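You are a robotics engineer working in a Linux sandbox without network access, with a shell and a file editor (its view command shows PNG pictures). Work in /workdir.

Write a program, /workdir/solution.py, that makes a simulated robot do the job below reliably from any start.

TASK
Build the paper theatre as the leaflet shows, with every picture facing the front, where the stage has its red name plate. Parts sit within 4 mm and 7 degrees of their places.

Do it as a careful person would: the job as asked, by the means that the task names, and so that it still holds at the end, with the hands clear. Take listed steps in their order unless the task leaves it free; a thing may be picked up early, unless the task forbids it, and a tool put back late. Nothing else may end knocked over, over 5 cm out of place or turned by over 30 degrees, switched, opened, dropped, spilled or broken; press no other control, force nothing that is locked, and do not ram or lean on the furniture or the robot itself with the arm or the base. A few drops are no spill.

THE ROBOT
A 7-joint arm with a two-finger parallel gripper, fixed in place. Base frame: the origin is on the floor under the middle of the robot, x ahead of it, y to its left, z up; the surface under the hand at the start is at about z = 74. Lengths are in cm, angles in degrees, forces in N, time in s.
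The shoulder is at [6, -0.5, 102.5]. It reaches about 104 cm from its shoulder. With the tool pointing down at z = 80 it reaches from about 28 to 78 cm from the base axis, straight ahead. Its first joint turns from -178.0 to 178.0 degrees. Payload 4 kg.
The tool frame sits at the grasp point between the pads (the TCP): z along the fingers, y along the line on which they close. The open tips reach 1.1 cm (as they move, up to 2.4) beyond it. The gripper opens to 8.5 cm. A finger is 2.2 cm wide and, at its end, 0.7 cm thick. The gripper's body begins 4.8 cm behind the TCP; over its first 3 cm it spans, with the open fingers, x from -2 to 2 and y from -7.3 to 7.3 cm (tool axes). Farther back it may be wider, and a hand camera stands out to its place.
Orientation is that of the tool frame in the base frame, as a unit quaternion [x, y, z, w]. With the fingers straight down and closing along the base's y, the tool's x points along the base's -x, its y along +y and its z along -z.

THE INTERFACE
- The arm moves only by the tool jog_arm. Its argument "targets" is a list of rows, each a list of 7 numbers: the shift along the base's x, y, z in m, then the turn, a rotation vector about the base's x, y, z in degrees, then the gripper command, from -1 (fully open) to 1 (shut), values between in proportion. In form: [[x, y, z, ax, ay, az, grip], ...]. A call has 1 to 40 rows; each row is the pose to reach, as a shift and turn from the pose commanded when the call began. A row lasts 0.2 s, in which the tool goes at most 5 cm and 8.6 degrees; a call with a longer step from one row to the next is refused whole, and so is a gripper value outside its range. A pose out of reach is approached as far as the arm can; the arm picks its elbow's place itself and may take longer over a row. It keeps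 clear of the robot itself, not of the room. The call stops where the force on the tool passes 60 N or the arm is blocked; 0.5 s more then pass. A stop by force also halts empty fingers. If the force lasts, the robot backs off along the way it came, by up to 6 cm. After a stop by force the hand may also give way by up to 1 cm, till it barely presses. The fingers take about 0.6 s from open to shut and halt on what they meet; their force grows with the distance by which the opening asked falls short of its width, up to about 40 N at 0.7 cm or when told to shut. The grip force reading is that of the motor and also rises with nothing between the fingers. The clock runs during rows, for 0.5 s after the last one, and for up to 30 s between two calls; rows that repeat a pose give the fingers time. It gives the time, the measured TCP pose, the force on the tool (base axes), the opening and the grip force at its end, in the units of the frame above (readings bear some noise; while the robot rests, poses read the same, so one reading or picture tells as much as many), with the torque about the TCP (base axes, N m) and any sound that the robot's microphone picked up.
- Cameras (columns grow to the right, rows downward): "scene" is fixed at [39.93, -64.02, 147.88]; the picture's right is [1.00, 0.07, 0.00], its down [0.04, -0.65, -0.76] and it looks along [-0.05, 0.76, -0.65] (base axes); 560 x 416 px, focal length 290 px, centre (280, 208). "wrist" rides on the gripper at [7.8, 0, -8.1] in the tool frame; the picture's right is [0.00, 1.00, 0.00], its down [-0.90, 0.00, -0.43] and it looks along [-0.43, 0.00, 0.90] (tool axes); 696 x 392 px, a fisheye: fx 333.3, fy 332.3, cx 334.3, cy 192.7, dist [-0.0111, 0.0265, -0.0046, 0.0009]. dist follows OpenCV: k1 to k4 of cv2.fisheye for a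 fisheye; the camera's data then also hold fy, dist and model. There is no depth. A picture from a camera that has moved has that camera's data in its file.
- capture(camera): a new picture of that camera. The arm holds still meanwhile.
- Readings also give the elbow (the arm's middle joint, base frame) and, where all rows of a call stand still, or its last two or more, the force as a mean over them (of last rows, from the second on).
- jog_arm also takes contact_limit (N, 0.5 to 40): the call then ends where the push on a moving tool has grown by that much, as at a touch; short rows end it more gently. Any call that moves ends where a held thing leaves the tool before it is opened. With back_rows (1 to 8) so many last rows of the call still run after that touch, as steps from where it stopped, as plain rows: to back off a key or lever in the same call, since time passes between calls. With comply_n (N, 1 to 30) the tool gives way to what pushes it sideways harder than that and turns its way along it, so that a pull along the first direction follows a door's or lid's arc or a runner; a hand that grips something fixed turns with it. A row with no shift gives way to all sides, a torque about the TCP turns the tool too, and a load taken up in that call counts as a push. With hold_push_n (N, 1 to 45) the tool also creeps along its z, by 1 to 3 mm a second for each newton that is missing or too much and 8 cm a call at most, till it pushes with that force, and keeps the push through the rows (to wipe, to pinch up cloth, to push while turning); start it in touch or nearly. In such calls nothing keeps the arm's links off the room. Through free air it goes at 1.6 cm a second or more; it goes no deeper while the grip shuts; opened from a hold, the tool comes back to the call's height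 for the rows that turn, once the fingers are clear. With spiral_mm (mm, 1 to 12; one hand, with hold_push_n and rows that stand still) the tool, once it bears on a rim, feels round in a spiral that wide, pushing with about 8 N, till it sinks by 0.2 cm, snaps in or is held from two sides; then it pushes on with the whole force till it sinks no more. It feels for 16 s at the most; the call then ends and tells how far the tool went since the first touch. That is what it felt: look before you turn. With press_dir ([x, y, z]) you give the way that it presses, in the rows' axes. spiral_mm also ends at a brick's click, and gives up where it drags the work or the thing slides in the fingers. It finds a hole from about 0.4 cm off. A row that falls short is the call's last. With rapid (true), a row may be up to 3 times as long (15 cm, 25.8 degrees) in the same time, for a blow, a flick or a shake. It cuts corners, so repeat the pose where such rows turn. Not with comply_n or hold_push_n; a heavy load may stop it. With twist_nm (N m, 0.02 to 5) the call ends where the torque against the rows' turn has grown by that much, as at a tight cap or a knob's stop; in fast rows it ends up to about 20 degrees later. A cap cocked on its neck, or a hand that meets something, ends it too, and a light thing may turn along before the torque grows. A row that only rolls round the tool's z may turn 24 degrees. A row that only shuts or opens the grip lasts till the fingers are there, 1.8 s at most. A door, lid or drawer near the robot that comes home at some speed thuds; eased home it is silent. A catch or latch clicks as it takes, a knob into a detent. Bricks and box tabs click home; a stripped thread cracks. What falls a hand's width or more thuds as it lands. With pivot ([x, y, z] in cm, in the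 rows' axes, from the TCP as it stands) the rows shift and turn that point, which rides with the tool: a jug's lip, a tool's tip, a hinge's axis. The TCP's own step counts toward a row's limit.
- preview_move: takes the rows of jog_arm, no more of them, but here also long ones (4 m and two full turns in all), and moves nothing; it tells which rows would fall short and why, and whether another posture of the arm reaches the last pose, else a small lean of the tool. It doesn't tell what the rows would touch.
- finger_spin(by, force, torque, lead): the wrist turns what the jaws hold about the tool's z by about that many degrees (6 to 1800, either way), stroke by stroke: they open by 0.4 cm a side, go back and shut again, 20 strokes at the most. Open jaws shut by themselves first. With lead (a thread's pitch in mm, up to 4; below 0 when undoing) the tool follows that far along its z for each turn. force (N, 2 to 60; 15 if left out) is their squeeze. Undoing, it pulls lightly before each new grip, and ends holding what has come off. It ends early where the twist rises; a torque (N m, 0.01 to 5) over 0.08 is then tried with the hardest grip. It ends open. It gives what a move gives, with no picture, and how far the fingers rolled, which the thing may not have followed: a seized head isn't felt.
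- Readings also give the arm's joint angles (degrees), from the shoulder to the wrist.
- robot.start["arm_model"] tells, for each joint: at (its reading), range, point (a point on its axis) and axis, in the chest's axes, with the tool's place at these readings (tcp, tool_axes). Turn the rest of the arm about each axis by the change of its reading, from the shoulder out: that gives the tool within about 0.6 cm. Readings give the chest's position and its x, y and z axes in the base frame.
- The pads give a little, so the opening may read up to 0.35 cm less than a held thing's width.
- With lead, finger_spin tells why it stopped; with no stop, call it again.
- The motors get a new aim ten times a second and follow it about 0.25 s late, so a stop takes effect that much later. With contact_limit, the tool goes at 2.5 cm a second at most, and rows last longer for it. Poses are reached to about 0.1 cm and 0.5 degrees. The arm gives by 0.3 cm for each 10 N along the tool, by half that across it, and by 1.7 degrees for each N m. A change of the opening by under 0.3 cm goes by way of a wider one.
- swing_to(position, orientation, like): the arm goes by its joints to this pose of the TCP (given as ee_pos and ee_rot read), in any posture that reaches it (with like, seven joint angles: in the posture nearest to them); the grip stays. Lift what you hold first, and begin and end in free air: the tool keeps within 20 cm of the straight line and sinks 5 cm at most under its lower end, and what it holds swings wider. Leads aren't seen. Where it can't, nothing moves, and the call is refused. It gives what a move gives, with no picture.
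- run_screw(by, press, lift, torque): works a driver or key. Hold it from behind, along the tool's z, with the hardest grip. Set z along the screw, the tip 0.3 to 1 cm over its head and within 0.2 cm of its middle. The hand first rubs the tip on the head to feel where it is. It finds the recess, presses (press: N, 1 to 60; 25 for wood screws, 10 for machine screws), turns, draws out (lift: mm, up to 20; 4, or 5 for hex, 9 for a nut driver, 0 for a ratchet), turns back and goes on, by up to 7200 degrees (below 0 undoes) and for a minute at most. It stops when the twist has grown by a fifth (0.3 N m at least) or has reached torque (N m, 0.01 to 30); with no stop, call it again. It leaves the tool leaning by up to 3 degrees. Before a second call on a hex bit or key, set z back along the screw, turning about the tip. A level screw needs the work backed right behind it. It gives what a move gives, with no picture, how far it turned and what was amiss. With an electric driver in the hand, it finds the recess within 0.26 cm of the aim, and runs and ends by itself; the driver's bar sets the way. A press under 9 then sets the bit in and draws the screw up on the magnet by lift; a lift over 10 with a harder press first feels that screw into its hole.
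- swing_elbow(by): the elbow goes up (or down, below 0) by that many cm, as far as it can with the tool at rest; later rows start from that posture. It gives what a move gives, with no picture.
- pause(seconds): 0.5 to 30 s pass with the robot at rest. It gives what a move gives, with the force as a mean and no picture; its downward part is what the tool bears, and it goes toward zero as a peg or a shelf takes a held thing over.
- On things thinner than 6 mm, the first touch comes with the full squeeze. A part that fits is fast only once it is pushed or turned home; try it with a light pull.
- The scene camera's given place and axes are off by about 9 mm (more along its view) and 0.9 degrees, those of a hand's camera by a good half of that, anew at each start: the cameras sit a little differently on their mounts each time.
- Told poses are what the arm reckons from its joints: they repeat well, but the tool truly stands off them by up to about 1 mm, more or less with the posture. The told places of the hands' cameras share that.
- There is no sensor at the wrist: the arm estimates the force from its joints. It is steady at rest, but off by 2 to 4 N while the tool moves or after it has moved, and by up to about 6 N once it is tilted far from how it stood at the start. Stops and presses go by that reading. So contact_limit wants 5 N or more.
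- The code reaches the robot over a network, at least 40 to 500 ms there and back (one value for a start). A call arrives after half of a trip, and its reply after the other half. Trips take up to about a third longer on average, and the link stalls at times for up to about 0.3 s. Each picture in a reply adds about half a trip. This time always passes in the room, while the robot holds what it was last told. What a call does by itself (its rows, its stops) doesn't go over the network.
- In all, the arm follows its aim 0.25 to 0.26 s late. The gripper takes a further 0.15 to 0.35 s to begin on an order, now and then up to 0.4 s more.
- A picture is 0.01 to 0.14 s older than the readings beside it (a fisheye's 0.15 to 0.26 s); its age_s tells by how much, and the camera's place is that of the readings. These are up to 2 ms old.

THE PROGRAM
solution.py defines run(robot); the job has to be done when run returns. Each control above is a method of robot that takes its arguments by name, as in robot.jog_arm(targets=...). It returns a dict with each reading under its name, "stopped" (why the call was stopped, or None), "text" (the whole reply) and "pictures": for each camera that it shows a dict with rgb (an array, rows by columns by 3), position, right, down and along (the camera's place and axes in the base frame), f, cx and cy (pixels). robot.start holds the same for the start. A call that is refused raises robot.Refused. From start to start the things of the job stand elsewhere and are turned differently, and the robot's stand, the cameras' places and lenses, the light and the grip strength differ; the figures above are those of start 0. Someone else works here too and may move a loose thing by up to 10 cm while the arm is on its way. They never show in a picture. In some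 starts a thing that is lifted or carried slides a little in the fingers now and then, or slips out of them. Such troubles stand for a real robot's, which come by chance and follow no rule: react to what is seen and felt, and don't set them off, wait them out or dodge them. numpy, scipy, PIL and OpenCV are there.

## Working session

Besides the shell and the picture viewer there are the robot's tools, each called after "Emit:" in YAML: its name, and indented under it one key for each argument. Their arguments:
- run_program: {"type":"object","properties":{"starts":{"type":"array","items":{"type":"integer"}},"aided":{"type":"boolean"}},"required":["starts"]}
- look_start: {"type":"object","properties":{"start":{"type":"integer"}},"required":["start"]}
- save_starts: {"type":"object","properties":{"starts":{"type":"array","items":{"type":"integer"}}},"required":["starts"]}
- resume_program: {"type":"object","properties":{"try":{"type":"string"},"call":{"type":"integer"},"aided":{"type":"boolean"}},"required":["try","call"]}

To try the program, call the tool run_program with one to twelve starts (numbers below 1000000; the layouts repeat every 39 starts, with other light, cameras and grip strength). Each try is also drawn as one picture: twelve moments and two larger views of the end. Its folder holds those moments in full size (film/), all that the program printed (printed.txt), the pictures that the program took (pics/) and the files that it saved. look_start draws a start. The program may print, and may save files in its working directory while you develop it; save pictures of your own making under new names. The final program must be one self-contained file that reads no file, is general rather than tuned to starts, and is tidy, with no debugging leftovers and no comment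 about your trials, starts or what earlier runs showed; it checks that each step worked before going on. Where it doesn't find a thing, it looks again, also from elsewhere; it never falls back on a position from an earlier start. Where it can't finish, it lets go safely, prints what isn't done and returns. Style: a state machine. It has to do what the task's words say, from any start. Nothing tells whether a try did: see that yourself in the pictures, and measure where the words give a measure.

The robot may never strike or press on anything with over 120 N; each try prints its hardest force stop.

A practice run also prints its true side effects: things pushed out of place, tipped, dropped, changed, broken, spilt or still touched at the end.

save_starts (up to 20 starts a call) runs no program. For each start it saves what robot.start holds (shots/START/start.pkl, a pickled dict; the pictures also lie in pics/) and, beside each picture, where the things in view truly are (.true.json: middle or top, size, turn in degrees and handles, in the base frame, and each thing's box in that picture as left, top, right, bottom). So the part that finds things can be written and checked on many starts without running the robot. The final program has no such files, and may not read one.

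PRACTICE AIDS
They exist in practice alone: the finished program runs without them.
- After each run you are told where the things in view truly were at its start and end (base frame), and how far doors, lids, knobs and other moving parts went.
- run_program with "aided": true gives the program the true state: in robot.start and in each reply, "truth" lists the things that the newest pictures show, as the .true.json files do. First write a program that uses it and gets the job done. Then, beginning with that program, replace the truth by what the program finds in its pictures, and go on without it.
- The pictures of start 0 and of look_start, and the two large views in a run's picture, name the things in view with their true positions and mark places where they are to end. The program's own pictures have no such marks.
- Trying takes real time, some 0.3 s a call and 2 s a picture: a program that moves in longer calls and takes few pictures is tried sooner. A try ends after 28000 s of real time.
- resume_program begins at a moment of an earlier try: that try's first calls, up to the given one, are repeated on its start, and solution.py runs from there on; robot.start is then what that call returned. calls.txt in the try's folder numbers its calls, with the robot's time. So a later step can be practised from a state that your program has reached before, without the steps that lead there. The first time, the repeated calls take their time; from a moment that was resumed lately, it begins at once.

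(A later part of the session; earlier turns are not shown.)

```bash
cd /workdir; cat src/d_arm.py src/f_plan.py
```

```text
# ------------------------------------------------------------------ the arm

DOWN = pose(turn=(0, 180, 0))
SHOULDER = np.array([5.96, -0.54, 102.48])
WRIST_BACK = 30.95
UPPER_ARM, FOREARM = 42.07, 31.44
REACH = 72.9


def tool_pose(place, yaw, lean=(0, 0)):
    """The tool pointing down, turned by yaw, with its tip then swung toward the level vector `lean`."""
    return pose(place, (lean[1], -lean[0], 0)) @ pose(turn=(0, 0, yaw)) @ DOWN


def lean_and_yaw(T):
    level = T[:2, 2]
    lean = unit(level) * np.degrees(np.arctan2(np.linalg.norm(level), -T[2, 2]))
    return lean, yaw_of(pose(turn=(-lean[1], lean[0], 0)) @ T @ DOWN)


def raised(T, height):
    return pose((0, 0, height)) @ T


def wrist_of(T):
    """The wrist's place as seen from the shoulder."""
    return T[:3, 3] - WRIST_BACK * T[:3, 2] - SHOULDER


def bearing(T):
    x, y, _ = wrist_of(T)
    return float(np.degrees(np.arctan2(y, x)))


def joints_for(T):
    """The joint angles that reach this pose with the elbow up."""
    wrist = wrist_of(T)
    span = min(np.linalg.norm(wrist), UPPER_ARM + FOREARM - 1e-3)
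    corner = lambda a, b, opposite: np.degrees(np.arccos(np.clip((a * a + b * b - opposite ** 2) / (2 * a * b), -1, 1)))
    shoulder = np.degrees(np.arctan2(np.hypot(*wrist[:2]), wrist[2])) - corner(UPPER_ARM, span, FOREARM)
    elbow = 180 - corner(UPPER_ARM, FOREARM, span)
    R = (inv(pose(turn=(0, 0, bearing(T))) @ pose(turn=(0, shoulder + elbow, 0))) @ T)[:3, :3]
    twist, bend, roll = np.degrees([np.arctan2(R[1, 2], R[0, 2]), np.arccos(np.clip(R[2, 2], -1, 1)),
                                    np.arctan2(R[2, 1], -R[2, 0])])
    return [float(angle) for angle in (bearing(T), shoulder, 0, elbow, -twist, bend, wrap(180 - roll))]


def strain(T):
    """How awkward this pose is for the arm; infinite where it is out of reach."""
    _, _, _, elbow, twist, bend, roll = joints_for(T)
    total = 0.0
    for value, easy, limit in ((np.linalg.norm(wrist_of(T)), 69.5, REACH), (elbow, 125, 140), (bend, 100, 113),
                               (-bend, -35, -14), (abs(twist), 60, 110), (abs(roll), 145, 169)):
        if value > limit:
            return np.inf
        total += 2 * (max(value - easy, 0) / (limit - easy)) ** 2
    return total


def within_reach(T, spare=0.0):
    """This pose with the tool leant outward as far as the arm needs it to be."""
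    outward = unit(T[:2, 3] - SHOULDER[:2])
    for _ in range(60):
        if np.linalg.norm(wrist_of(T)) <= REACH + 0.2 - spare and joints_for(T)[5] <= 114 - 5 * spare:
            break
        T = pose(T[:3, 3], (0.75 * outward[1], -0.75 * outward[0], 0)) @ pose(-T[:3, 3]) @ T
    return T


def plumb_line(T, height):
    """Poses from this one straight up to a height of the TCP."""
    rise = height - T[2, 3]
    parts = np.linspace(0, rise, int(rise / 4.4) + 2)[1:] if rise > 0 else []
    return [within_reach(raised(T, part), min(part / 15, 0.7)) for part in parts]


def turned_like(T, place):
    """The tool pointing down at a place, with the yaw that it has at T or the nearest that the last joint allows."""
    level = tool_pose(place, lean_and_yaw(T)[1])
    roll = joints_for(T)[6] + wrap(joints_for(level)[6] - joints_for(T)[6])
    return level @ pose(turn=(0, 0, roll - np.clip(roll, -160, 160)))


class Blocked(Exception):
    """The arm met something, or fell short of its goal."""


class Slipped(Exception):
    """The held thing has left the fingers."""


class Arm:
    """Moves the tool between poses and keeps the last readings."""

    DEAD_BAND = 0.45

    def __init__(self, robot):
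        self.robot, self.reading = robot, robot.start
        self.grip = -1.0
        self.least_width = 0.0
        self.mount = told_mount()

    @property
    def pose(self):
        T = pose(self.reading["ee_pos"])
        T[:3, :3] = Rotation.from_quat(self.reading["ee_rot"]).as_matrix()
        return T

    @property
    def width(self):
        return self.reading["width"]

    def take(self, reading):
        """Keeps a reply, and checks that what was held is still there."""
        self.reading = reading
        if self.least_width and self.width < self.least_width:
            self.least_width = 0.0
            raise Slipped()

    def look(self):
        picture = self.robot.capture(camera="wrist")["pictures"]["wrist"]
        tool = self.pose
        tool[:3, :3] = told_tool_axes(picture)
        return View(picture, tool, self.width, self.mount)

    def path(self, goals, step, turn_step):
        """Poses on the way through the goals, rolling the way round that the last joint allows."""
        poses, here = [], self.pose
        for goal in goals:
            (lean, yaw), (new_lean, new_yaw) = lean_and_yaw(here), lean_and_yaw(goal)
            turn = wrap(new_yaw - yaw)
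            if abs(turn) > 12 or np.linalg.norm(goal[:3, 3] - here[:3, 3]) > 8:
                roll = joints_for(goal)[6] - joints_for(here)[6] + wrap(bearing(goal) - bearing(here))
                turn = roll + wrap(turn - roll)
            shift, sway = goal[:3, 3] - here[:3, 3], new_lean - lean
            swept = np.hypot(turn, np.linalg.norm(sway)) * (1 + np.linalg.norm([lean, new_lean], axis=1).max() / 250)
            count = int(np.ceil(max(np.linalg.norm(shift) / step, swept / turn_step, 1e-3)))
            poses += [tool_pose(here[:3, 3] + share * shift, yaw + share * turn, lean + share * sway)
                      for share in np.arange(1, count + 1) / count]
            here = goal
        return poses

    def jog(self, poses, **options):
        """Runs through these poses and tells whether nothing stopped the tool."""
        origin = self.pose
        for first in range(0, len(poses), 40):
            part = poses[first:first + 40]
            rows = [[*((T[:3, 3] - origin[:3, 3]) / 100).tolist(), *turn_of(T @ inv(origin)).tolist(), self.grip] for T in part]
            self.take(self.robot.jog_arm(targets=rows, **options))
            origin = part[-1]
            if self.reading["stopped"]:
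                return False
            if np.linalg.norm(self.pose[:3, 3] - origin[:3, 3]) > 1.5:
                raise Blocked()
        return True

    def move(self, *goals, step=4.5):
        """Goes through the goals in free air, and comes to rest."""
        poses = self.path(goals, step, 8.0)
        if not self.jog(poses + poses[-1:] * 2):
            raise Blocked()

    def feel(self, *goals, limit=10.0, step=0.5):
        """Goes slowly through the goals, and tells whether it got there without a touch."""
        poses = self.path(goals, step, 4.0)
        return self.jog(poses + poses[-1:], contact_limit=limit)

    def followable(self, goal, point):
        """The goal without a turn too small for the joints to follow, but with this point of the tool in its place."""
        if np.linalg.norm(turn_of(goal @ inv(self.pose))) < self.DEAD_BAND:
            return pose(at(goal, point) - at(self.pose, point)) @ self.pose
        return goal

    def set_fingers(self, *openings):
        """Brings the fingers to these openings, one after the other."""
        rows = [[0.0] * 6 + [float(1 - 2 * min(opening / FULL_OPENING, 1))] for opening in openings]
        self.grip = rows[-1][6]
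        self.take(self.robot.jog_arm(targets=rows))

    def swing(self, T):
        """Goes to a pose in free air, into the posture with the elbow up."""
        self.take(self.robot.swing_to(position=T[:3, 3].tolist(), like=joints_for(T),
                                      orientation=Rotation.from_matrix(T[:3, :3]).as_quat().tolist()))

    def lift_elbow(self):
        if abs(self.reading["joint angles"][2]) > 30:
            self.take(self.robot.swing_elbow(by=15.0))


# ------------------------------------------------------------------ planning


def skin(blocks, step):
    """Points on the faces of these blocks."""
    points = []
    for ranges in blocks:
        low, high = np.array(ranges).T
        grid = np.stack(np.meshgrid(*(np.linspace(a, b, int((b - a) / step) + 2) for a, b in ranges)), -1).reshape(-1, 3)
        points.append(grid[((grid == low) | (grid == high)).any(1)])
    return np.concatenate(points)


BODY = skin([PALM, *WRIST_BLOCKS], 1.4)
TIGHTEST = -0.14


@cache
def hand_cloud(opening):
    """Points on the hand, and the room that each of them needs."""
    blocks = finger_blocks(opening)
    tips = skin([block for block in blocks if block[2][1] > 0], 0.6)
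    rest = np.concatenate([skin([block for block in blocks if block[2][1] <= 0], 1.2), BODY])
    return np.concatenate([tips, rest]), np.repeat([0.12, 0.6], [len(tips), len(rest)])


class Obstacles:
    """The table and the things on it, but for one; also these cards to come, in their seats."""

    def __init__(self, world, but, to_come=()):
        placed = world.solids(but=[but]) + [(card.solids[0], world.stage.pose @ card.seat) for card in to_come]
        self.solids = [(solid, inv(T)) for solid, T in placed]
        corners = np.array([at(T, solid.corners) for solid, T in placed])
        self.low, self.high = corners.min(1) - 1.2, corners.max(1) + 1.2

    def clearance(self, T, opening):
        """The room, up to 0.6 cm, that the hand has to spare at this pose and on its way up from it."""
        cloud, room = hand_cloud(round(opening, 1))
        points = at(T, cloud)
        least = min((points[:, 2] - TABLE_Z - room).min(), 0.6)
        for i in np.flatnonzero(((points.min(0) < self.high) & (points.max(0) > self.low)).all(1)):
            solid, back = self.solids[i]
            near = np.flatnonzero(points[:, 2] < self.high[i, 2])
            near = near[((points[near, :2] > self.low[i, :2]) & (points[near, :2] < self.high[i, :2])).all(1)]
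            if len(near) and least > TIGHTEST:
                swept = points[near] + np.array([[(0, 0, 0)], [(0, 0, 3)]])
                least = min(least, (solid.distance(at(back, swept)) - room[near]).min())
        return least


SLACKS = ((2.0, 0.0), (1.2, 0.3), (0.7, 1.0), (0.5, 2.0))
RELEASE_SLACKS = ((1.2, 0.0), (0.7, 0.5))
CARD_LEANS = (0, -1.5, 1.5)


class Grasp:
    """A way to hold a thing: the tool's pose in the thing's frame, and the width between the pads.
    A skewed grasp comes in at a lean, and the pads turn the thing to themselves as they shut."""

    def __init__(self, tool, width, cost, skew=0, on_rim=False):
        self.tool, self.width, self.cost, self.on_rim = tool, width, cost, on_rim
        self.entry = pose(turn=(skew, 0, 0)) @ tool
        self.slacks = SLACKS[:1] if abs(skew) > 5 else SLACKS[:3] if on_rim else SLACKS


PAD = np.array([(x, 0, -z) for x in np.linspace(-0.99, 0.99, 10) for z in np.arange(0.1, 3.6, 0.2)])


def pinch(solid, frame, width, tip, pitch, side):
    """The tool in the x-z plane of `frame`, with the finger tips at `tip` there; also the pads' area on the solid."""
    tips = frame @ pose((tip[0], 0, tip[1]), (0, pitch, 0)) @ pose(turn=(0, 0, side)) @ DOWN
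    area = 0.044 * (solid.distance(at(inv(solid.place) @ tips, PAD)) < 0).sum()
    return tips @ pose((0, 0, -tip_reach(width))), area


def face_grasps(card, turns=(0,), skews=CARD_LEANS):
    """Grasps on a card's faces, round the edge that is uppermost when it is turned so in its plane; the best first."""
    solid, grasps = card.solids[0], []
    for turn in turns:
        frame = pose(turn=(0, turn, 0))
        corners, centre = at(inv(frame), solid.corners), at(inv(frame), card.spots.mean(0))
        low, high = corners.min(0), corners.max(0)
        heights = np.arange(high[2], low[2], -0.05)
        span = max((high[0] - low[0]) / 2 - 1.4, 0.5)
        for x in (low[0] + high[0]) / 2 + np.linspace(-span, span, 2 * int(np.ceil(span)) + 1):
            top = heights[(solid.distance(at(frame, [(x, 0, z) for z in heights])) < 0).argmax()]
            for pitch, depth, side in product((0, -15, 15, -30, 30, -45, 45), (3.2, 2.5, 1.8, 4.0, 5.0), (0, 180)):
                tip = np.array((x, top)) - depth * heading(90 - pitch)
                tool, area = pinch(solid, frame, CARD_THICKNESS, tip, pitch, side)
                if area > 2.2 and solid.distance(at(tool, BODY)).min() > 1.0:
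                    cost = max(4.6 - area, 0) + 0.3 * abs(x - centre[0]) + abs(pitch) / 15 + 0.4 * abs(depth - 3.2)
                    grasps += [Grasp(tool, CARD_THICKNESS, cost + min(abs(skew), 1.5 + abs(skew) / 10), skew) for skew in skews]
    return sorted(grasps, key=lambda grasp: grasp.cost)


def beam_grasps(beam):
    """Grasps from each of a beam's four long sides, the best first."""
    solid, grasps = beam.solids[0], []
    for roll in (0, 90, 180, 270):
        narrow = roll % 180 == 0
        width, height = BEAM_SIZE[1:] if narrow else BEAM_SIZE[:0:-1]
        frame = pose(turn=(roll, 0, 0))
        for x, pitch, gap, side in product((-6.4, -5.4, -4.0, -2.6, -1.6, 0, 1.5, 4.0, 5.4, 6.4),
                                           (0, -15, 15, -30, 30, -45, 45),
                                           (0.2, 0.6, 1.2) if narrow else (0.2, 0.85), (0, 180)):
            tip = (x, gap - height / 2 + 1.1 * abs(np.sin(np.radians(pitch))))
            tool, area = pinch(solid, frame, width, tip, pitch, side)
            cost = max(3.2 - area, 0) + 0.2 * abs(x + 1.0) + abs(pitch) / 15
            if area > 0.6:
                grasps += [Grasp(tool, width, cost + abs(skew) / 5, skew)
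                           for skew in ((0, -12, 12, -24, 24) if narrow and gap > 1 else (0,))]
    return sorted(grasps, key=lambda grasp: grasp.cost)


STEEPNESS = 0.6


def downward(T):
    return T[2, 2] < -STEEPNESS


def berth(T, width, slacks, obstacles):
    """The cost of having the tool at this pose, and the opening that suits it."""
    effort = max(strain(T), strain(raised(T, 2.0))) if downward(T) else np.inf
    best = (np.inf, 0)
    for slack, cost in slacks if np.isfinite(effort) else ():
        if cost < best[0]:
            room = obstacles.clearance(T, width + slack)
            if room > TIGHTEST and effort > 0:
                room = min(room, *(obstacles.clearance(P, width + slack) for P in plumb_line(T, T[2, 3] + 12)))
            if room > TIGHTEST:
                best = min(best, (cost + 12 * max(0.5 - room, 0) ** 2, width + slack))
    return effort + best[0], best[1]


def backed_off(thing, T, width):
    """The tool drawn back along its fingers till their tips are clear of the thing."""
    between = skin([((-1.1, 1.1), (-width / 2, width / 2), (-2.0, 2.4))], 0.4)
    while thing.solids[0].distance(at(inv(thing.pose) @ T, between)).min() < 0.9:
        T = T @ pose((0, 0, -0.25))
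    return T


class Goal:
    """A pose for a thing in the frame of a carrier, how far it sinks into a slot there, and what it costs."""

    def __init__(self, carrier, local, depth=0.0, cost=0.0, final=False):
        self.carrier, self.local, self.depth, self.cost, self.final = carrier, local, depth, cost, final
        self.berths = {}

    @property
    def pose(self):
        return self.carrier.pose @ self.local

    def berth(self, grasp, obstacles):
        if grasp not in self.berths:
            self.berths[grasp] = berth(self.pose @ grasp.tool, grasp.width, RELEASE_SLACKS, obstacles)
        return self.berths[grasp]


class Transfer:
    """One pick and place."""

    def __init__(self, thing, grasp, goal, openings, cost):
        self.thing, self.grasp, self.goal, self.cost = thing, grasp, goal, cost
        self.pick_opening, self.release_opening = openings


def best_transfer(world, thing, goals, start=None, limit=60.0):
    """The easiest way to bring a thing, from its pose or from another, to one of the goals, if there is one."""
    if not goals:
        return None
    obstacles, best = Obstacles(world, thing), None
    start, goals = thing.pose if start is None else start, sorted(goals, key=lambda goal: goal.cost)
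    pointing = np.array([(grasp.entry[:3, 2], grasp.tool[:3, 2]) for grasp in thing.grasps])
    suited = pointing[:, 1] @ np.array([goal.pose[2, :3] for goal in goals]).T < -STEEPNESS
    for i in np.flatnonzero((pointing[:, 0] @ start[2, :3] < -STEEPNESS) & suited.any(1)):
        grasp, ends = thing.grasps[i], [goals[k] for k in np.flatnonzero(suited[i])]
        if grasp.cost + ends[0].cost >= limit:
            continue
        pick, pick_opening = berth(start @ grasp.entry, grasp.width, grasp.slacks, obstacles)
        for goal in ends:
            if grasp.cost + pick + goal.cost < limit:
                place, release_opening = goal.berth(grasp, obstacles)
                if grasp.cost + pick + goal.cost + place < limit:
                    limit = grasp.cost + pick + goal.cost + place
                    best = Transfer(thing, grasp, goal, (pick_opening, release_opening), limit)
    return best


def card_seats(world, card):
    return [Goal(world.stage, card.seat @ pose(turn=(lean, 0, 0)), card.seat_depth, abs(lean), True) for lean in CARD_LEANS]


def beam_seat(side):
    return flat(side * BEAM_X, BEAM_Y, BEAM_Z, 90)


def posture(T):
    return "upright" if T[2, 2] > 0.8 else "on end" if abs(T[2, 0]) > 0.8 else "fallen"


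def onward_cost(beam, T, obstacles):
    """How hard it would be to take a beam from this pose in a way that brings it nearer to its seat."""
    best, fallen = 30.0, posture(T) == "fallen"
    for grasp in beam.grasps:
        detour = 0 if (abs(grasp.tool[0, 2]) > 0.6 if fallen else downward(grasp.tool)) else 8.0
        if grasp.cost + detour < best and (fallen or not detour):
            best = min(best, grasp.cost + detour + berth(T @ grasp.entry, grasp.width, grasp.slacks, obstacles)[0])
    return best


UPRIGHT = [np.eye(4)]
ON_END = [pose(turn=(0, 90, 0)), pose(turn=(0, -90, 0))]


def free_spots(world, beam, turns):
    """Goals for a beam, turned in one of these ways, on the boards where they have the most room."""
    obstacles, spots = Obstacles(world, beam, [card for card in world.cards[:-1] if card.carrier is not world.stage]), []
    solids = [(solid, back) for solid, back in obstacles.solids if solid.high[2] != BOARD_SIZE[2]]
    axis = np.array([(x, 0, 0) for x in np.linspace(-7, 7, 15)])
    for board, turn, yaw in product(world.boards.values(), turns, (0, 90, 180, 270)):
        R = pose(turn=(0, 0, yaw)) @ turn
        half = np.abs(R[:3, :3]) @ BEAM_SIZE / 2
        spans = np.array(BOARD_SIZE[:2]) / 2 - half[:2] - 1.2
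        places = np.array(list(product(*(np.linspace(-span, span, int(span / 0.4) + 1) for span in spans),
                                       [BOARD_SIZE[2] + half[2]])))
        points = at(board.pose, places[:, None] + at(R, axis))
        room = np.min([solid.distance(at(back, points)).min(1) for solid, back in solids], axis=0)
        for _ in range(3):
            best = room.argmax()
            if room[best] > 2.0:
                spot = Goal(board, pose(places[best]) @ R)
                spot.cost = onward_cost(beam, spot.pose, obstacles) + 4.0 / min(room[best], 6.0)
                spots.append(spot)
            room[np.linalg.norm(places - places[best], axis=1) < 6] = 0
    return [spot for spot in spots if spot.cost < 15]


def beam_aside(world, beam, may_stand):
    """The next step toward having a beam upright on a free spot.  A fallen one gets there by way of its end."""
    if posture(beam.pose) != "fallen":
        return best_transfer(world, beam, free_spots(world, beam, UPRIGHT))
    rolled = pose(turn=(90 * round(np.degrees(np.arctan2(*beam.pose[2, 1:3])) / 90), 0, 0))
    return (may_stand and best_transfer(world, beam, free_spots(world, beam, ON_END))
            or best_transfer(world, beam, free_spots(world, beam, [rolled])))


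def beam_onward(world, beam, seats):
    """The next step toward having a beam in one of these seats."""
    direct = None
    if posture(beam.pose) == "upright":
        direct = best_transfer(world, beam, [Goal(world.stage, seat, NOTCH_DEPTH, final=True) for seat in seats])
    if direct and (direct.cost < 4.5 or beam.carrier is not None):
        return direct
    return beam_aside(world, beam, True) or direct


def hemmed_in(world, beam, card):
    """Whether a beam lies on the stage, or would be much harder to take once this card stands there."""
    if (np.abs((inv(world.stage.pose) @ beam.pose)[:2, 3]) < np.array(STAGE_SIZE[:2]) / 2).all():
        return True
    now, later = (onward_cost(beam, beam.pose, Obstacles(world, beam, to_come)) for to_come in ([], [card]))
    return later > max(now + 1.5, 4.5)
```

```bash
cd /workdir; cat src/f_stray.py src/e_stray.py
```

```text
# ------------------------------------------------------------------ planning for a card that has fallen

REGRIP = 6.0


def runs(row):
    """The start and end of each stretch of True in a row."""
    return np.flatnonzero(np.diff(row, prepend=False, append=False)).reshape(-1, 2)


def rim_grasps(card):
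    """Grasps across a card, from rim to rim, with the finger tips level with its far face or beyond it.
    The pads' corners get a better bite on a thin rim than their ends do."""
    solid, grasps, cell = card.solids[0], [], 0.05
    ticks = np.arange(-14, 14, cell)
    grid = np.stack(np.meshgrid(ticks, ticks, [0], indexing="ij"), -1)[:, :, 0]
    for face, turn, pitch, beyond in product(card.faces, (0, 90), (0, -28, 28, -40, 40, -50, 50), (0, 0.5, 1.1)):
        frame = face @ pose(turn=(0, 0, turn))
        material, centre = solid.inplane(at(frame, grid)) < 0, at(inv(frame), card.spots.mean(0))
        height = 1.1 * abs(np.sin(np.radians(pitch))) - CARD_THICKNESS - beyond
        on_pad = at(inv(pose((0, 0, height), (0, pitch, 0))), grid[:, 0] * (1, 0, 0) - (0, 0, 0.05))
        touching = np.flatnonzero((np.abs(on_pad[:, 0]) < 1.1) & (on_pad[:, 2] > 0))
        half, middle = len(touching) // 2, ticks[touching].mean()
        for row in range(40, len(ticks) - 40, 8):
            before, here, after = (runs(material[i - half:i + half + 1].any(0)) for i in (row - 5, row, row + 5))
            if not len(before) == len(here) == len(after) or (here[1:, 0] - here[:-1, 1] < 2.5 / cell).any():
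                continue
            for ends, slant in zip(ticks[here], cell * np.maximum(abs(before - here), abs(after - here)).max(1)):
                width = ends[1] - ends[0]
                if 1.5 < width < 7.0 and slant < 0.21:
                    cost = (1.5 + 10 * slant + 0.3 / (half * cell + 0.1) + (0 if beyond else max(40 - abs(pitch), 0) / 5)
                            + 0.1 * np.hypot(ticks[row] - centre[0], ends.mean() - centre[1]))
                    centred = frame @ pose((0, ends.mean(), 0))
                    tools = [pinch(solid, centred, width, (ticks[row] - middle, height), pitch, side)[0] for side in (0, 180)]
                    grasps += [Grasp(tool, width, cost, on_rim=True) for tool in tools
                               if solid.distance(at(tool, BODY[::5])).min() > 1.0]
    return grasps


@cache
def stray_grasps(card):
    grasps = face_grasps(card, (0, 90, 180, 270), (*CARD_LEANS, -12, 12, -24, 24)) + rim_grasps(card)
    return sorted(grasps, key=lambda grasp: grasp.cost)


def stands(world, card, turns):
    """Goals with a card, turned so in its plane, in an empty slot.  The stage's slots have wider mouths."""
    obstacles, goals = world.solids(but=[card]), []
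    for (slot, carrier, owner), turn, facing in product(world.slots(), turns, (0, 180)):
        R = pose(turn=(0, 0, facing)) @ pose(turn=(0, turn, 0))
        outline = at(R, card.outline[:, 0])
        sunk = outline[:, 2] < outline[:, 2].min() + slot.depth - 0.05
        left, right = outline[sunk, 0].min(), outline[sunk, 0].max()
        if owner is card and not turn:
            local = (card.seat if carrier is world.stage else card.rack) @ R
        elif (owner is card or owner.carrier is not carrier) and right - left < slot.length - (0.3 if turn else 0):
            local = slot.floor @ pose((-(left + right) / 2, 0, -outline[:, 2].min())) @ R
        else:
            continue
        above = at(carrier.pose @ local, card.outline[outline[:, 2] > outline[:, 2].min() + slot.depth + 0.7, 0])
        if all(solid.distance(at(inv(T), above)).min() > 0.6 for solid, T in obstacles):
            goals.append(Goal(carrier, local, slot.depth, (0.0 if carrier is world.stage else 3.0) + (2.0 if turn else 0.0)))
    return goals


def flat_spots(world, card):
    """Goals with a card lying flat on the stage, a board or empty holders, far from all that stands."""
    cell, low = 0.25, Plan.LOW
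    size = tuple(((Plan.HIGH - low) / cell).astype(int)[::-1])
    ground, free = np.zeros(size, np.float32), np.ones(size, np.uint8)
    for thing in world.things:
        for solid, T in thing.placed_solids() if thing is not card and thing.pose is not None else ():
            corners = at(T, solid.corners)
            hull = cv2.convexHull(((corners[:, :2] - low) / cell).astype(np.int32))
            cv2.fillConvexPoly(*((ground, hull, corners[:, 2].max()) if thing in world.slabs else (free, hull, 0)))
    room, bumps = cv2.distanceTransform(free, cv2.DIST_L2, 5) * cell, cv2.dilate(ground, np.ones((5, 5), np.uint8))
    places = low + cell * np.argwhere(ground[::4, ::4].T) * 4
    ways, goals = np.array([heading(angle) for angle in range(0, 360, 45)]), []
    for yaw in range(0, 360, 30):
        R = pose(turn=(0, 0, yaw)) @ pose(turn=(-90 * np.sign(-card.pose[2, 1] or 1), 0, 0)) @ pose(-card.spots.mean(0))
        spots = at(R, card.spots[::1 + len(card.spots) // 150])[:, :2]
        column, row = ((places[:, None] + spots - low) / cell).astype(int).clip(0, np.array(size[::-1]) - 1).T
        top = bumps[row, column].max(0)
        borne = ground[row, column] > top - 0.05
        steady = np.where(borne[..., None], (spots @ ways.T)[:, None], 0).max(0).min(1) > 0.8
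        space = np.minimum(room[row, column].min(0), 9.0) * steady + 0.01 * borne.mean(0)
        for _ in range(3):
            best = space.argmax()
            if space[best] > 1.5:
                goals.append(Goal(world.table, pose((*places[best], top[best] + CARD_THICKNESS / 2)) @ R, cost=1.0))
            space[np.linalg.norm(places - places[best], axis=1) < 7] = 0
    return goals


def stray_onward(world, card):
    """The next step toward having a fallen card in its seat: there at once, or to where it can be taken better."""
    card.grasps, goals = stray_grasps(card), card_seats(world, card)
    for regrips, stops in enumerate((stands(world, card, (0,)), stands(world, card, (90, -90)), flat_spots(world, card))):
        best = best_transfer(world, card, goals)
        if best and best.cost < (regrips + 2) * REGRIP:
            return best
        onward = [best_transfer(world, card, goals, stop.pose, 40.0) for stop in stops]
        goals += [Goal(stop.carrier, raised(stop.local, drop), stop.depth, stop.cost + REGRIP + rest.cost + drop)
                  for stop, rest in zip(stops, onward) if rest for drop in ((0, 0.5) if stop.depth else (0, 0.5, 1.1))]
    return best_transfer(world, card, goals)


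def card_onward(world, card):
    if card.carrier is not card.board:
        return stray_onward(world, card)
    return best_transfer(world, card, card_seats(world, card))


# ------------------------------------------------------------------ the order of the steps


def next_transfer(world):
    """The next pick and place in the leaflet's order, or one that clears the way for it."""
    card = next((card for card in world.cards if card.carrier is not world.stage), world.crest)
    loose = [beam for beam in world.beams if beam.carrier is not world.stage]
    if card is world.crest and loose:
        taken = [np.sign(beam.local[0, 3]) for beam in world.beams if beam not in loose]
        seats = [beam_seat(side) for side in (-1, 1) if side not in taken]
        loose.sort(key=lambda beam: beam.carrier is None)
        return next(filter(None, (beam_onward(world, beam, seats) for beam in loose)), None)
    untouched = sorted((beam for beam in loose if beam.carrier is None),
                       key=lambda beam: np.linalg.norm((beam.pose - card.pose)[:2, 3]))
    early = (beam_aside(world, beam, False) for beam in untouched if hemmed_in(world, beam, card))
    in_the_way = (beam_aside(world, beam, False) for beam in untouched)
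    return next(filter(None, early), None) or card_onward(world, card) or next(filter(None, in_the_way), None)


# ------------------------------------------------------------------ finding a part that has fallen, in any pose


class EdgeMap:
    """How near each pixel of a view is to an edge, and the plane in which that edge is seen."""

    def __init__(self, view):
        smooth = cv2.GaussianBlur(np.sqrt(view.rgb) * 14, (0, 0), 0.9)
        across, down = (cv2.Sobel(smooth, -1, *order) for order in ((1, 0), (0, 1)))
        edges = cv2.Canny(np.int16(8 * across), np.int16(8 * down), 8 * 9, 8 * 16, L2gradient=True)
        xx, xy, yy = (cv2.GaussianBlur(part.sum(2), (0, 0), 1.2) for part in (across ** 2, across * down, down ** 2))
        slope = np.arctan2(2 * xy, xx - yy) / 2
        uv = np.stack(np.meshgrid(*map(np.arange, edges.shape[::-1])), -1).astype(float)
        self.view, self.rays = view, view.rays(uv)
        self.planes = unit(np.cross(self.rays, view.rays(uv + np.stack([-np.sin(slope), np.cos(slope)], -1))))
        self.pixels = np.argwhere(edges)
        self.nearness = np.exp(-0.5 * (cv2.distanceTransform(255 - edges, cv2.DIST_L2, 3) / 0.9) ** 2)
        self.nearness[[0, -1]] = self.nearness[:, [0, -1]] = 0

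    def sample(self, points):
        uv = np.clip(self.view.project(points), 0, np.array(self.nearness.shape[::-1]) - 1)
        column, row = np.moveaxis(np.round(uv).astype(int), -1, 0)
        return bilinear(self.nearness, uv), self.planes[row, column]


def triangulate(own, others, centre, radius):
    """For the edge pixels of one view, the places where the other views agree, and the edges' directions there."""
    eye, (rows, columns) = own.view.camera[:3, 3], own.pixels[::2].T
    rays, planes = own.rays[rows, columns], own.planes[rows, columns]
    heights = np.arange(TABLE_Z - 0.3, TABLE_Z + 18, 0.1)
    points = eye + rays[:, None] * ((heights - eye[2]) / np.minimum(rays[:, 2:], -0.05))[..., None]
    near = (np.linalg.norm(points[..., :2] - centre, axis=-1) < radius).any(1)
    points, rays, planes = points[near], rays[near], planes[near]
    axes = np.stack([rays, np.cross(planes, rays)], 1)
    weights, normals = [], []
    for other in others:
        nearness, normal = other.sample(points)
        normal = normal @ axes.transpose(0, 2, 1)
        weights.append(nearness)
        normals.append(normal[..., 0] + 1j * normal[..., 1])
    weights, normals = np.array(weights), np.array(normals)
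    across = np.exp(0.5j * np.angle((weights * normals ** 2).sum(0)))
    votes = (weights * np.exp(-0.5 * ((normals / across).imag / 0.15) ** 2)).sum(0)
    row, best = np.arange(len(points)), gaussian_filter1d(votes, 1.0, axis=1).argmax(1)
    along = 1j * across[row, best]
    directions = along.real[:, None] * axes[:, 0] + along.imag[:, None] * axes[:, 1]
    agreed = votes[row, best] > 1.0 + 0.2 * len(others)
    return points[row, best][agreed], directions[agreed]


def stray_edges(world, views, centre, radius):
    """Places and directions of the edges round a place that belong to no known thing, with their weights."""
    maps = [EdgeMap(view) for view in views]
    found = [triangulate(own, [other for other in maps if other is not own], centre, radius) for own in maps]
    points, directions = map(np.concatenate, zip(*found))
    witnesses = sum(np.isfinite(cKDTree(own).query(points, distance_upper_bound=0.25)[0]) for own, _ in found)
    keep = (witnesses >= 3) & (np.linalg.norm(points[:, :2] - centre, axis=1) < radius)
    for solid, T in world.solids(but=world.slabs):
        keep[keep] = solid.distance(at(inv(T), points[keep])) > 0.3
    known = np.concatenate([shifted(slab.pose, slab.edges) for slab in world.slabs]
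                           + [shifted(carrier.pose, slot.groove) for slot, carrier, _ in world.slots()])
    places = np.concatenate([known[:, 0] + step * known[:, 1] for step in (-0.2, 0, 0.2)])
    gaps, index = cKDTree(places).query(points)
    keep &= (gaps > 0.35) | (np.abs((directions * known[index % len(known), 1]).sum(1)) < 0.8)
    points, directions = points[keep], directions[keep]
    return points, directions, 1 / cKDTree(points).query_ball_point(points, 0.4, return_length=True)


def stray_planes(points, directions, weights, size, count):
    """Frames, with z upward, of the planes that hold most of these edges within a part's size; and which they hold."""
    rng, tree = np.random.default_rng(0), cKDTree(points)
    seeds = rng.choice(len(points), 1500, p=weights / weights.sum())
    partners = [rng.choice(near) for near in tree.query_ball_point(points[seeds], size)]
    normals = unit(np.cross(directions[seeds], points[partners] - points[seeds]))
    normals[::8] = (0, 0, 1)
    holds = lambda origin, normal: ((np.abs((points - origin) @ normal) < 0.22) & (np.abs(directions @ normal) < 0.4)
                                    & (np.linalg.norm(points - origin, axis=1) < size) & normal.any())
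    members, left = np.array([holds(*plane) for plane in zip(points[seeds], normals)]), weights.copy()
    for _ in range(count):
        best = (members @ left).argmax()
        held = members[best]
        left[held] *= 0.3
        if held.sum() > 8:
            origin = np.average(points[held], 0, weights[held])
            axes = np.linalg.svd((points[held] - origin) * np.sqrt(weights[held, None]), full_matrices=False)[2]
            normal = axes[2] * np.copysign(1, axes[2, 2])
            frame = pose(origin)
            frame[:3, :3] = np.array([axes[0], np.cross(normal, axes[0]), normal]).T
            yield frame, holds(origin, normal)


def lay_outline(thing, face, frame, points, directions, weights):
    """The pose with this face of a thing in a plane, at which its outline covers most of the edges there."""
    outline = shifted(inv(face), thing.outline)
    outline = outline[(np.abs(outline[:, 0, 2]) < 0.01) & (np.abs(outline[:, 1, 2]) < 0.5)]
    model, tangents = (outline[:, :2, :2] @ (1, 1j)).T
    places, headings = at(inv(frame), points)[:, :2] @ (1, 1j), directions @ frame[:3, :2] @ (1, 1j)
    size, cell = np.abs(model - model.mean()).max(), 0.2
    reach = np.abs(places).max() + np.abs(model).max() + 1
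    cells, best = int(2 * reach / cell), (0, None)
    for angle in np.linspace(0, 360, int(14 * size) + 20, endpoint=False):
        turn = np.exp(1j * np.radians(angle))
        i, j = np.nonzero(np.abs((headings[:, None] / (turn * tangents)).imag) < 0.35)
        origins = (places[i] - turn * model[j] + reach * (1 + 1j)) / cell
        votes = np.bincount(origins.imag.astype(int) * cells + origins.real.astype(int), weights[i], cells ** 2)
        _, most, _, spot = cv2.minMaxLoc(cv2.GaussianBlur(votes.reshape(cells, cells).astype(np.float32), (5, 5), 1.0))
        if most > best[0]:
            best = most, frame @ flat(*((np.array(spot) + 0.5) * cell - reach), 0, angle) @ inv(face)
    return best[1]


def turned_to_show(card, found, views, solids):
    """Turns a card with two like halves so that its picture, and not its plain back, is where the views show it."""
    spots, sign = at(found.pose, card.spots), 0
    for view in views:
        side = unit(view.camera[:3, 3] - spots.mean(0)) @ -found.pose[:3, 1]
        seen = view.shows(spots, solids(found.pose))
        if seen.sum() > 10:
            colours = np.log(view.colours(spots[seen]) / view.white + 0.05)
            hues = colours - colours.mean(1, keepdims=True)
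            variety = np.linalg.norm(hues - np.median(hues, 0), axis=1).mean()
            sign += side ** 3 * seen.sum() * (min(variety, 0.08) - 0.045)
    if card.symmetric and sign < 0:
        found.pose = found.pose @ pose(turn=(0, 0, 180))
    return found


FREE = (1.0, 1.0, 1.0, 8.0, 8.0, 8.0)


def find_stray(world, thing, views, centre, radius=22.0):
    """Searches views from all round a place for a part in any pose."""
    points, directions, weights = stray_edges(world, views, centre, radius)
    solid, solids, best, merit = thing.solids[0], world.hiders(thing), Fit(None), 0
    if len(points) < 20:
        return best
    for frame, held in stray_planes(points, directions, weights, np.linalg.norm(solid.high - solid.low), 12):
        for face in thing.faces if held.any() else ():
            T = lay_outline(thing, face, frame, points[held], directions[held], weights[held])
            found = fit(thing.outline, T, views, solids, FREE, (4, 3, 2, 2))
            explained = weights @ (np.abs(solid.distance(at(inv(found.pose @ solid.place), points))) < 0.2)
            if found.count > 40 and found.match * np.sqrt(explained) > merit:
                best, merit = found, found.match * np.sqrt(explained)
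    if not merit:
        return best
    if thing in world.beams:
        return turned_right(thing, best, views, solids)
    return turned_to_show(thing, levelled(world, thing, best, views), views, solids)


LEVELS = TABLE_Z + CARD_THICKNESS / 2 + np.array([0, BOARD_SIZE[2], BOARD_SIZE[2] + HOLDER_HEIGHT, STAGE_SIZE[2]])


def levelled(world, card, found, views):
    """The fit with the card exactly level, if it seems to lie flat on the table, a board, holders or the stage."""
    T, centre = found.pose, card.spots.mean(0)
    heights = at(T, card.spots)[:, 2]
    level = LEVELS[np.abs(LEVELS - heights.mean()).argmin()]
    if np.ptp(heights) > 0.55 or abs(heights.mean() - level) > 0.4:
        return found
    T = pose(turn=np.degrees(np.cross(T[:3, 1], (0, 0, np.sign(T[2, 1]))))) @ T
    T[:3, 3] += (*at(found.pose, centre)[:2], level) - at(T, centre)
    lying = fit(card.outline, T, views, world.hiders(card), level_spread(T), (4, 3, 2))
    return lying if lying.match > found.match - 0.12 else found


def refit_stray(world, card, views, spread=FREE):
    """Where a loose card is, if that is near where it is thought to be."""
    solids, T = world.hiders(card), card.pose
    fits = [fit(card.outline, start, views, solids, spread, (5, 3, 2, 2))
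            for start in (T, seek(card.outline, T, views, solids(T), 1.0, 8.0))]
    return levelled(world, card, max(fits, key=lambda found: found.match), views)


def find_again(world, thing, views, centre):
    """Searches views from all round a place for a thing, beginning where it is thought to be."""
    if thing in world.slabs:
        found = refit(world, thing, views, 2.5)
        return found if convincing(found) else find_slab(world, thing, views)
    if thing.pose is not None:
        found = (refit_beam if thing in world.beams else refit_stray)(world, thing, views)
        if convincing(found, 0.65):
            return (turned_right if thing in world.beams else turned_to_show)(thing, found, views, world.hiders(thing))
    thing.put(None)
    found = find_beam(world, thing, views) if thing in world.beams else Fit(None)
    if found.match < 0.65:
        found = max(found, find_stray(world, thing, views, centre), key=lambda found: found.match)
    return found


def settle(world, part, T):
    """Notes where a part has been found: in its seat, in its holder, or loose."""
    beam = part in world.beams
    homes = ([(world.stage, beam_seat(side)) for side in (-1, 1)] if beam else
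             [(world.stage, part.seat), (part.board, part.rack)])
    for carrier, local in homes:
        offset = inv(carrier.pose @ local) @ T
        if np.linalg.norm(offset[:3, 3]) < 0.4 and np.linalg.norm(turn_of(offset)) < 5.0:
            return part.put(T if beam else carrier.pose @ local, carrier)
    part.put(T, None if beam else world.table)
```

```bash
cd /workdir; cat src/e_find.py z_dev.py ex6.py
```

```text
# ------------------------------------------------------------------ finding things


def nearest(views, place, count):
    """The views that look most steeply and closely at a place."""
    place = np.array(place, float)[None]
    seeing = [view for view in views if view.shows(place)[0]]
    return sorted(seeing, key=lambda view: np.linalg.norm((view.camera[:3, 3] - place[0]) * (1, 1, 0.5)))[:count]


def refit(world, thing, views, shift=0.0, focus=(0, 0, 0)):
    """Where the stage or a board stands, if that is within about `shift` of where it is thought to be.
    The pose is level, and truest at the point `focus` of the thing."""
    edges, solids, T = world.edges(thing), world.hiders(thing), raised(thing.pose, TABLE_Z - thing.pose[2, 3])
    if shift:
        T = seek(edges, T, views, solids(T), shift, 4 * shift)
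    found = fit(edges, T, views, solids, (1, 1, 0.1, 0.1, 0.1, 3), (6, 4, 3, 2))
    level = flat(0, 0, 0, yaw_of(found.pose))
    found.pose = pose(at(found.pose, focus) - at(level, focus)) @ level
    return found


def convincing(found, least=0.5):
    return found.count > 30 and found.match > least and min(found.support[:2]) > 0.7 * least


def refit_beam(world, beam, views):
    """Where a loose beam lies, if that is near where it is thought to be."""
    solids, T = world.hiders(beam), beam.pose
    askew = np.abs(T[2, :3]).max() < np.cos(np.radians(1.0))
    fits = [fit(beam.edges, start, views, solids, level_spread(T, 0.1 + 0.2 * askew, 2.0 * askew), (6, 4, 3, 2))
            for start in (T, *(seek(beam.edges, T, views, solids(T), shift, 7.0) for shift in (0.5, 1.2)))]
    for found in fits:
        found.match *= np.clip(brownness(beam, found.pose, views, solids(found.pose)) / 0.6, 0.5, 1)
    return max(fits, key=lambda found: found.match + 0.3 * min(found.support[:2]))


def refit_seated(world, thing, views):
    """Where a part sits on the stage, given the play that it has there."""
    T, solids = thing.pose, world.hiders(thing)
    if thing in world.beams:
        edges = np.concatenate([thing.edges, thing.slot])
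        starts, spread = [T @ pose((x, 0, 0)) for x in (0, -0.4, 0.4)], (0.5, 0.2, 0.1, 0.2, 0.2, 0.5)
    elif thing is world.crest:
        edges = thing.edges
        starts, spread = [T @ pose((0, y, 0)) for y in (0, -0.4, 0.4)], (0.2, 0.3, 0.05, 0.5, 0.1, 0.5)
    else:
        edges = thing.edges
        starts, spread = [T @ pose(turn=(lean, 0, 0)) for lean in (0, -2, 2)], (0.1, 0.02, 0.05, 2.0, 0.1, 0.1)
    return max((fit(edges, start, views, solids, spread, (4, 3, 2)) for start in starts), key=lambda found: found.match)


def refit_held(world, thing, view):
    """Where a held beam, or a card held by its rims, is: it may have shifted and turned between the pads."""
    if thing in world.beams:
        edges, across = np.concatenate([thing.edges, thing.slot]), np.abs(thing.local[1, :3]) > 0.7
        spread = np.concatenate([np.where(across, 0.03, 0.6), np.where(across, 4.0, 0.1)])
        starts = [thing.local @ pose((x, 0, 0)) for x in (0, -1, 1, -2, 2, -3, 3, -4, 4)]
    else:
        edges, spread, pads = thing.outline, (0.4, 0.15, 0.4, 4.0, 4.0, 4.0), pose((0, 0, tip_reach(view.opening)))
        starts = [pads @ pose(turn=(0, swing, 0)) @ inv(pads) @ thing.local @ pose(turn=(0, turn, 0))
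                  for swing in (0, -12, 12) for turn in (0, -6, 6)]
    best = Fit(None)
    for start in starts:
        found = fit(edges, view.tool @ start, [view], world.hiders(thing), spread, (12, 8, 5, 3, 2))
        found.match = min(found.match, found.support[0] + 0.2)
        if found.match > best.match + 0.03:
            best = found
        if best.match > 0.75:
            break
    return best


def find_slab(world, thing, views, calibrated=True):
    """Searches the views for the stage or a board."""
    size = thing.solids[0].high - thing.solids[0].low
    edges, solids = world.edges(thing), world.hiders(thing)
    others = [other for other in (world.stage, *world.boards.values()) if other is not thing and other.pose is not None]
    best = Fit(None)
    for _, x, y, yaw in Plan(views, TABLE_Z + size[2], woodiness).rectangles(size[:2], 1.6, 7):
        chosen = nearest(views, (x, y, TABLE_Z), 3 if calibrated else 1)
        if not chosen or any(np.hypot(*(other.pose[:2, 3] - (x, y))) < 14 for other in others):
            continue
        for turn in range(0, 360, 90):
            T = flat(x, y, TABLE_Z, yaw + turn)
            T = seek(edges, T, chosen, solids(T), 2.4, 6.0)
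            found = fit(edges, T, chosen, solids, level_spread(T, 0 if calibrated else 1.0), (4, 3, 2))
            if found.count > 100 and found.match > best.match:
                best = found
                best.pose[2, 3] = TABLE_Z
    return best


def cut_contrast(beam, T, views, solids):
    """How much darker than the wood beside them the places of a beam's notches and slot look."""
    values = []
    for view in views:
        cuts = shifted(T, beam.grooves)
        facing = (unit(view.camera[:3, 3] - cuts[:, 0]) * cuts[:, 2]).sum(1) > 0.35
        points = cuts[facing, 0] + 0.1 * cuts[facing, 2]
        points = cuts[facing, 0][view.shows(points, solids)]
        if len(points):
            row = np.log(view.colours(points[:, None] + np.arange(-0.7, 0.71, 0.1)[:, None] * T[:3, 0]) + 6)
            beside = np.median(row[:, [0, 1, -2, -1]], axis=1, keepdims=True)
            values.append(np.abs(row[:, 5:10] - beside).mean(2).max(1) - 0.25)
    return np.concatenate(values).sum() / (sum(map(len, values)) + 8) if values else 0.0


def brownness(beam, T, views, solids):
    """The share of a beam's upper face that looks like its dark, reddish wood."""
    points = at(T, [(x, 0, 0) for x in np.arange(-6.5, 6.6, 0.5)])
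    points[:, 2] += np.abs(T[2, 1:3]) @ BEAM_SIZE[1:] / 2
    colours = [view.colours(points[seen]) / view.white for view in views if (seen := view.shows(points, solids)).any()]
    if not colours:
        return 0.0
    red, green, blue = np.log(np.concatenate(colours) + 0.02).T
    return float(np.mean((green < -0.45) & (red - green > 0.08) & (red - green > 0.55 * (green - blue))))


def turned_right(beam, found, views, solids):
    """Turns a beam's pose the way that its cuts show.  The match drops if it does not look like a beam."""
    ways = [found.pose @ pose(turn=turn) for turn in ((0, 0, 0), (180, 0, 0), (0, 180, 0), (0, 0, 180))]
    contrasts = [cut_contrast(beam, T, views, solids(T)) for T in ways]
    found.pose = ways[int(np.argmax(contrasts))]
    signs = (np.diff(np.sort(contrasts))[-1] / 0.06, found.support[0] / 0.45,
             brownness(beam, found.pose, views, solids(found.pose)) / 0.6)
    found.match *= np.prod(np.clip(signs, 0.5, 1))
    return found


def fit_beam(world, beam, x, y, yaw, views, shift):
    """The pose of a beam near this place, upright or on its side, on the table, a board or its rim."""
    solids, best, merit = world.hiders(beam), Fit(None), 0
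    ends = at(flat(x, y, 0, yaw), [(reach, 0, 0) for reach in np.linspace(-7, 7, 8)])
    on_board = np.any([(np.abs(at(inv(board.pose), ends)[:, :2]) < np.array(BOARD_SIZE[:2]) / 2 + 0.3).all(1)
                       for board in world.boards.values()], axis=0)
    shares = (0, 0.5, 1) if on_board.any() and not on_board.all() else (float(on_board[0]),)
    for (roll, height), share in product(((0, BEAM_SIZE[2]), (90, BEAM_SIZE[1])), shares):
        tilted = share == 0.5
        T = flat(x, y, TABLE_Z + share * BOARD_SIZE[2] + height / 2, yaw) @ pose(turn=(roll, 0, 0))
        T = seek(beam.edges, T, views, solids(T), shift, 6 * shift)
        found = fit(beam.edges, T, views, solids, level_spread(T, 0.3 * tilted, 4.0 * tilted), (5, 4, 3, 2))
        if found.count > 30 and found.match - 0.06 * tilted > merit:
            best, merit = found, found.match - 0.06 * tilted
    return turned_right(beam, best, views, solids) if merit else best


def overlap(world, beam, T):
    """The share of a beam's length that would be in the way of other things at this pose."""
    axis = at(T, [(x, 0, 0) for x in np.linspace(-7, 7, 29)])
    return np.mean(np.min([solid.distance(at(inv(P), axis)) for solid, P in world.solids(but=[beam])], axis=0) < 0.25)


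def find_beam(world, beam, views):
    """Searches the views for a beam that is not the other one."""
    plan = Plan(views, TABLE_Z + 1.8, beam_look, world.solids(but=[beam, *world.boards.values()]))
    best = Fit(None)
    for _, x, y, yaw in plan.rectangles((BEAM_SIZE[0], 1.7), 1.0, 12):
        chosen = nearest(views, (x, y, TABLE_Z + 1), 4)
        if chosen and overlap(world, beam, flat(x, y, TABLE_Z + 1.7, yaw)) < 0.4:
            found = fit_beam(world, beam, x, y, yaw, chosen, 1.5)
            if found.match > best.match and overlap(world, beam, found.pose) < 0.15:
                best = found
    return best


def find_leaflet(world, views):
    """Searches behind the stage for the leaflet's rows of pictures."""
    sheet = world.leaflet.solids[0].place
    spots = at(sheet, [[(x + side * (half + 0.9), 0, z) for side in (-1, 1)] + [(x + side * half / 2, 0, z) for side in (-1, 1)]
                       for x, z, half in LEAFLET_PICTURES]).astype(np.float32)
    greys = [np.log(cv2.GaussianBlur(view.rgb.mean(2), (0, 0), 3) + 10) for view in views]
    heading = np.degrees(np.arctan2(*(world.stage.pose[1::-1, 3] - SHOULDER[1::-1])))
    best, score = flat(*world.stage.pose[:3, 3], heading - 90) @ pose((0, 26, 0)), 0
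    for across, along, turn, step in ((27, 18, 48, 1.5), (2, 2, 4, 0.4)):
        shifts = np.stack(np.meshgrid(np.arange(-across, across + 0.1, step), np.arange(-along, along + 0.1, step), [0]), -1)
        shifts = at(best, shifts.reshape(-1, 3)).astype(np.float32)
        yaws, score = yaw_of(best) + np.arange(-turn, turn + 0.1, 2.5 * step), 0
        for yaw in yaws:
            points = shifts[:, None, None] + at(flat(0, 0, 0, yaw), spots)
            contrast = np.zeros(points.shape[:2])
            for view, grey in zip(views, greys):
                values = bilinear(grey, view.project(points))
                seen = view.shows(points[:, :, 2:].mean(2).reshape(-1, 3), None).reshape(contrast.shape)
                contrast += seen * np.clip(values[..., :2].min(2) - values[..., 2:].max(2), -0.05, 0.2)
            totals = contrast.sum(1)
            if totals.max() > score:
                best, score = flat(*shifts[totals.argmax()], yaw), totals.max()
    return Fit(best, score / (0.2 * len(LEAFLET_PICTURES)))


# ---- development only
import pickle as _pickle, time as _time, sys as _sys, traceback as _tb
_LOG = []; _LAST = [None]
def _state():
    f = _sys._getframe(); names = []
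    while f:
        if isinstance(f.f_locals.get('self'), Job) and f.f_code.co_name != 'work': names.append(f.f_code.co_name); job = f.f_locals['self']
        f = f.f_back
    if names: _LAST[:] = [job]
    return (names[-1] if names else ''), _LAST[0]
def _tname(job): return job.transfer.thing.name if job.transfer else ''
class Logged:
    def __init__(s, robot):
        s.r = robot; s.start = robot.start; s.Refused = robot.Refused; s.state = robot.start; s.n = globals().get('_N0', 0)
    def __getattr__(s, name):
        f = getattr(s.r, name)
        def call(**kw):
            s.n += 1
            tag, job = _state()
            try: r = f(**kw)
            except s.Refused as why:
                print('<%d %s refused %s>' % (s.n, tag, str(why)[:90])); s.n -= 1; raise
            e = dict(n=s.n, call=name, tag=tag, thing=_tname(job), cpu=_time.process_time(), lost=[t.name for t in job.lost])
            tr = job.transfer
            if tr: e['tr'] = dict(tool=tr.grasp.tool, entry=tr.grasp.entry, width=tr.grasp.width, rim=tr.grasp.on_rim, goal=tr.goal.local, carrier=tr.goal.carrier.name, depth=tr.goal.depth, final=tr.goal.final, cost=tr.cost, openings=(tr.pick_opening, tr.release_opening), misses=job.misses)
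            if name == 'capture':
                p = r['pictures'][kw['camera']]
                e.update(camera=kw['camera'], lens={k: v for k, v in p.items() if k != 'rgb'}, truth=r.get('truth'), mount=job.arm.mount.copy(),
                         belief={t.name: (t.local, getattr(t.carrier, 'name', 'arm' if t.carrier else None)) for t in job.world.things})
            elif name != 'preview_move':
                s.state = {k: v for k, v in r.items() if k not in ('pictures', 'truth')}; e['kw'] = kw
                if r.get('stopped') and 'as was asked' not in r['stopped']: print('[%d %s %s %s]' % (s.n, tag, e['thing'][:9], 'LEFT' if 'left the' in r['stopped'] else r['stopped'][:60]), end='')
            e['state'] = {k: v for k, v in s.state.items() if k not in ('pictures', 'truth', 'arm_model')}
            if tag in ('survey', 'search', 'retreat', 'put_back', 'lower_back', 'note_miss', 'give_up') and _LOG and _LOG[-1]['tag'] != tag:
                if tag == 'note_miss': print('m' if job.misses else '<%d miss %s>' % (s.n, e['thing'][:9]), end='')
                else: print('<%d %s>%s %s>' % (s.n, _LOG[-1]['tag'], tag, (e['lost'] or [e['thing']])[0][:9]), end='')
            _LOG.append(e)
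            return r
        return call
_run = run
def run(robot):
    try:
        _run(Logged(robot))
    except Exception:
        print(_tb.format_exc()[-450:])
    _pickle.dump(_LOG, open('log.pkl', 'wb'))
    print('clock', _LOG[-1]['state']['clock'], 'cpu %.0f' % _time.process_time(), 'calls', len(_LOG))

import pickle
def restore(robot, run, n):
    L = pickle.load(open(f'/workdir/runs/{run}/log.pkl', 'rb'))
    e = [e for e in L if e['call'] == 'capture' and e['n'] <= n + 1][-1]
    job = Job(robot); by = {t.name: t for t in job.world.things}; by['arm'] = job.arm; by['table'] = job.world.table
    for t in job.world.things:
        t.local, c = e['belief'][t.name]; t.carrier = by[c] if c else None
    job.arm.mount[:] = e['mount']; job.calibrated = True; job.by = by
    job.arm.grip = [x for x in L if x['call'] == 'jog_arm' and x['n'] <= n][-1]['kw']['targets'][-1][6]
    return job, e
def run(robot):
    job, e = restore(robot, RUN, _N0); W = job.world; thing = job.by[e['thing']]
    for (r, name), T in pickle.load(open('/workdir/strays.pkl', 'rb')).items():
        if r == RUN and job.by[name].pose is None and name != thing.name: job.by[name].put(T, W.table)
    def only(world):
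        tr = card_onward(world, thing) if thing in W.cards else beam_onward(world, thing, [beam_seat(1)])
        print('{%s}' % (tr and '%s %s w%.1f c%.0f' % ('seat' if tr.goal.final else tr.goal.carrier.name[:5], tr.grasp.on_rim, tr.grasp.width, tr.cost)), end='')
        return tr
    globals()['next_transfer'] = only
    choose = job.choose
    job.choose = lambda: job.finish if thing.carrier is W.stage or job.tries[f'pick up the {thing.name}'] >= 5 else choose
    job.work(job.lose(thing, [job.arm.pose[:2, 3]]))
```

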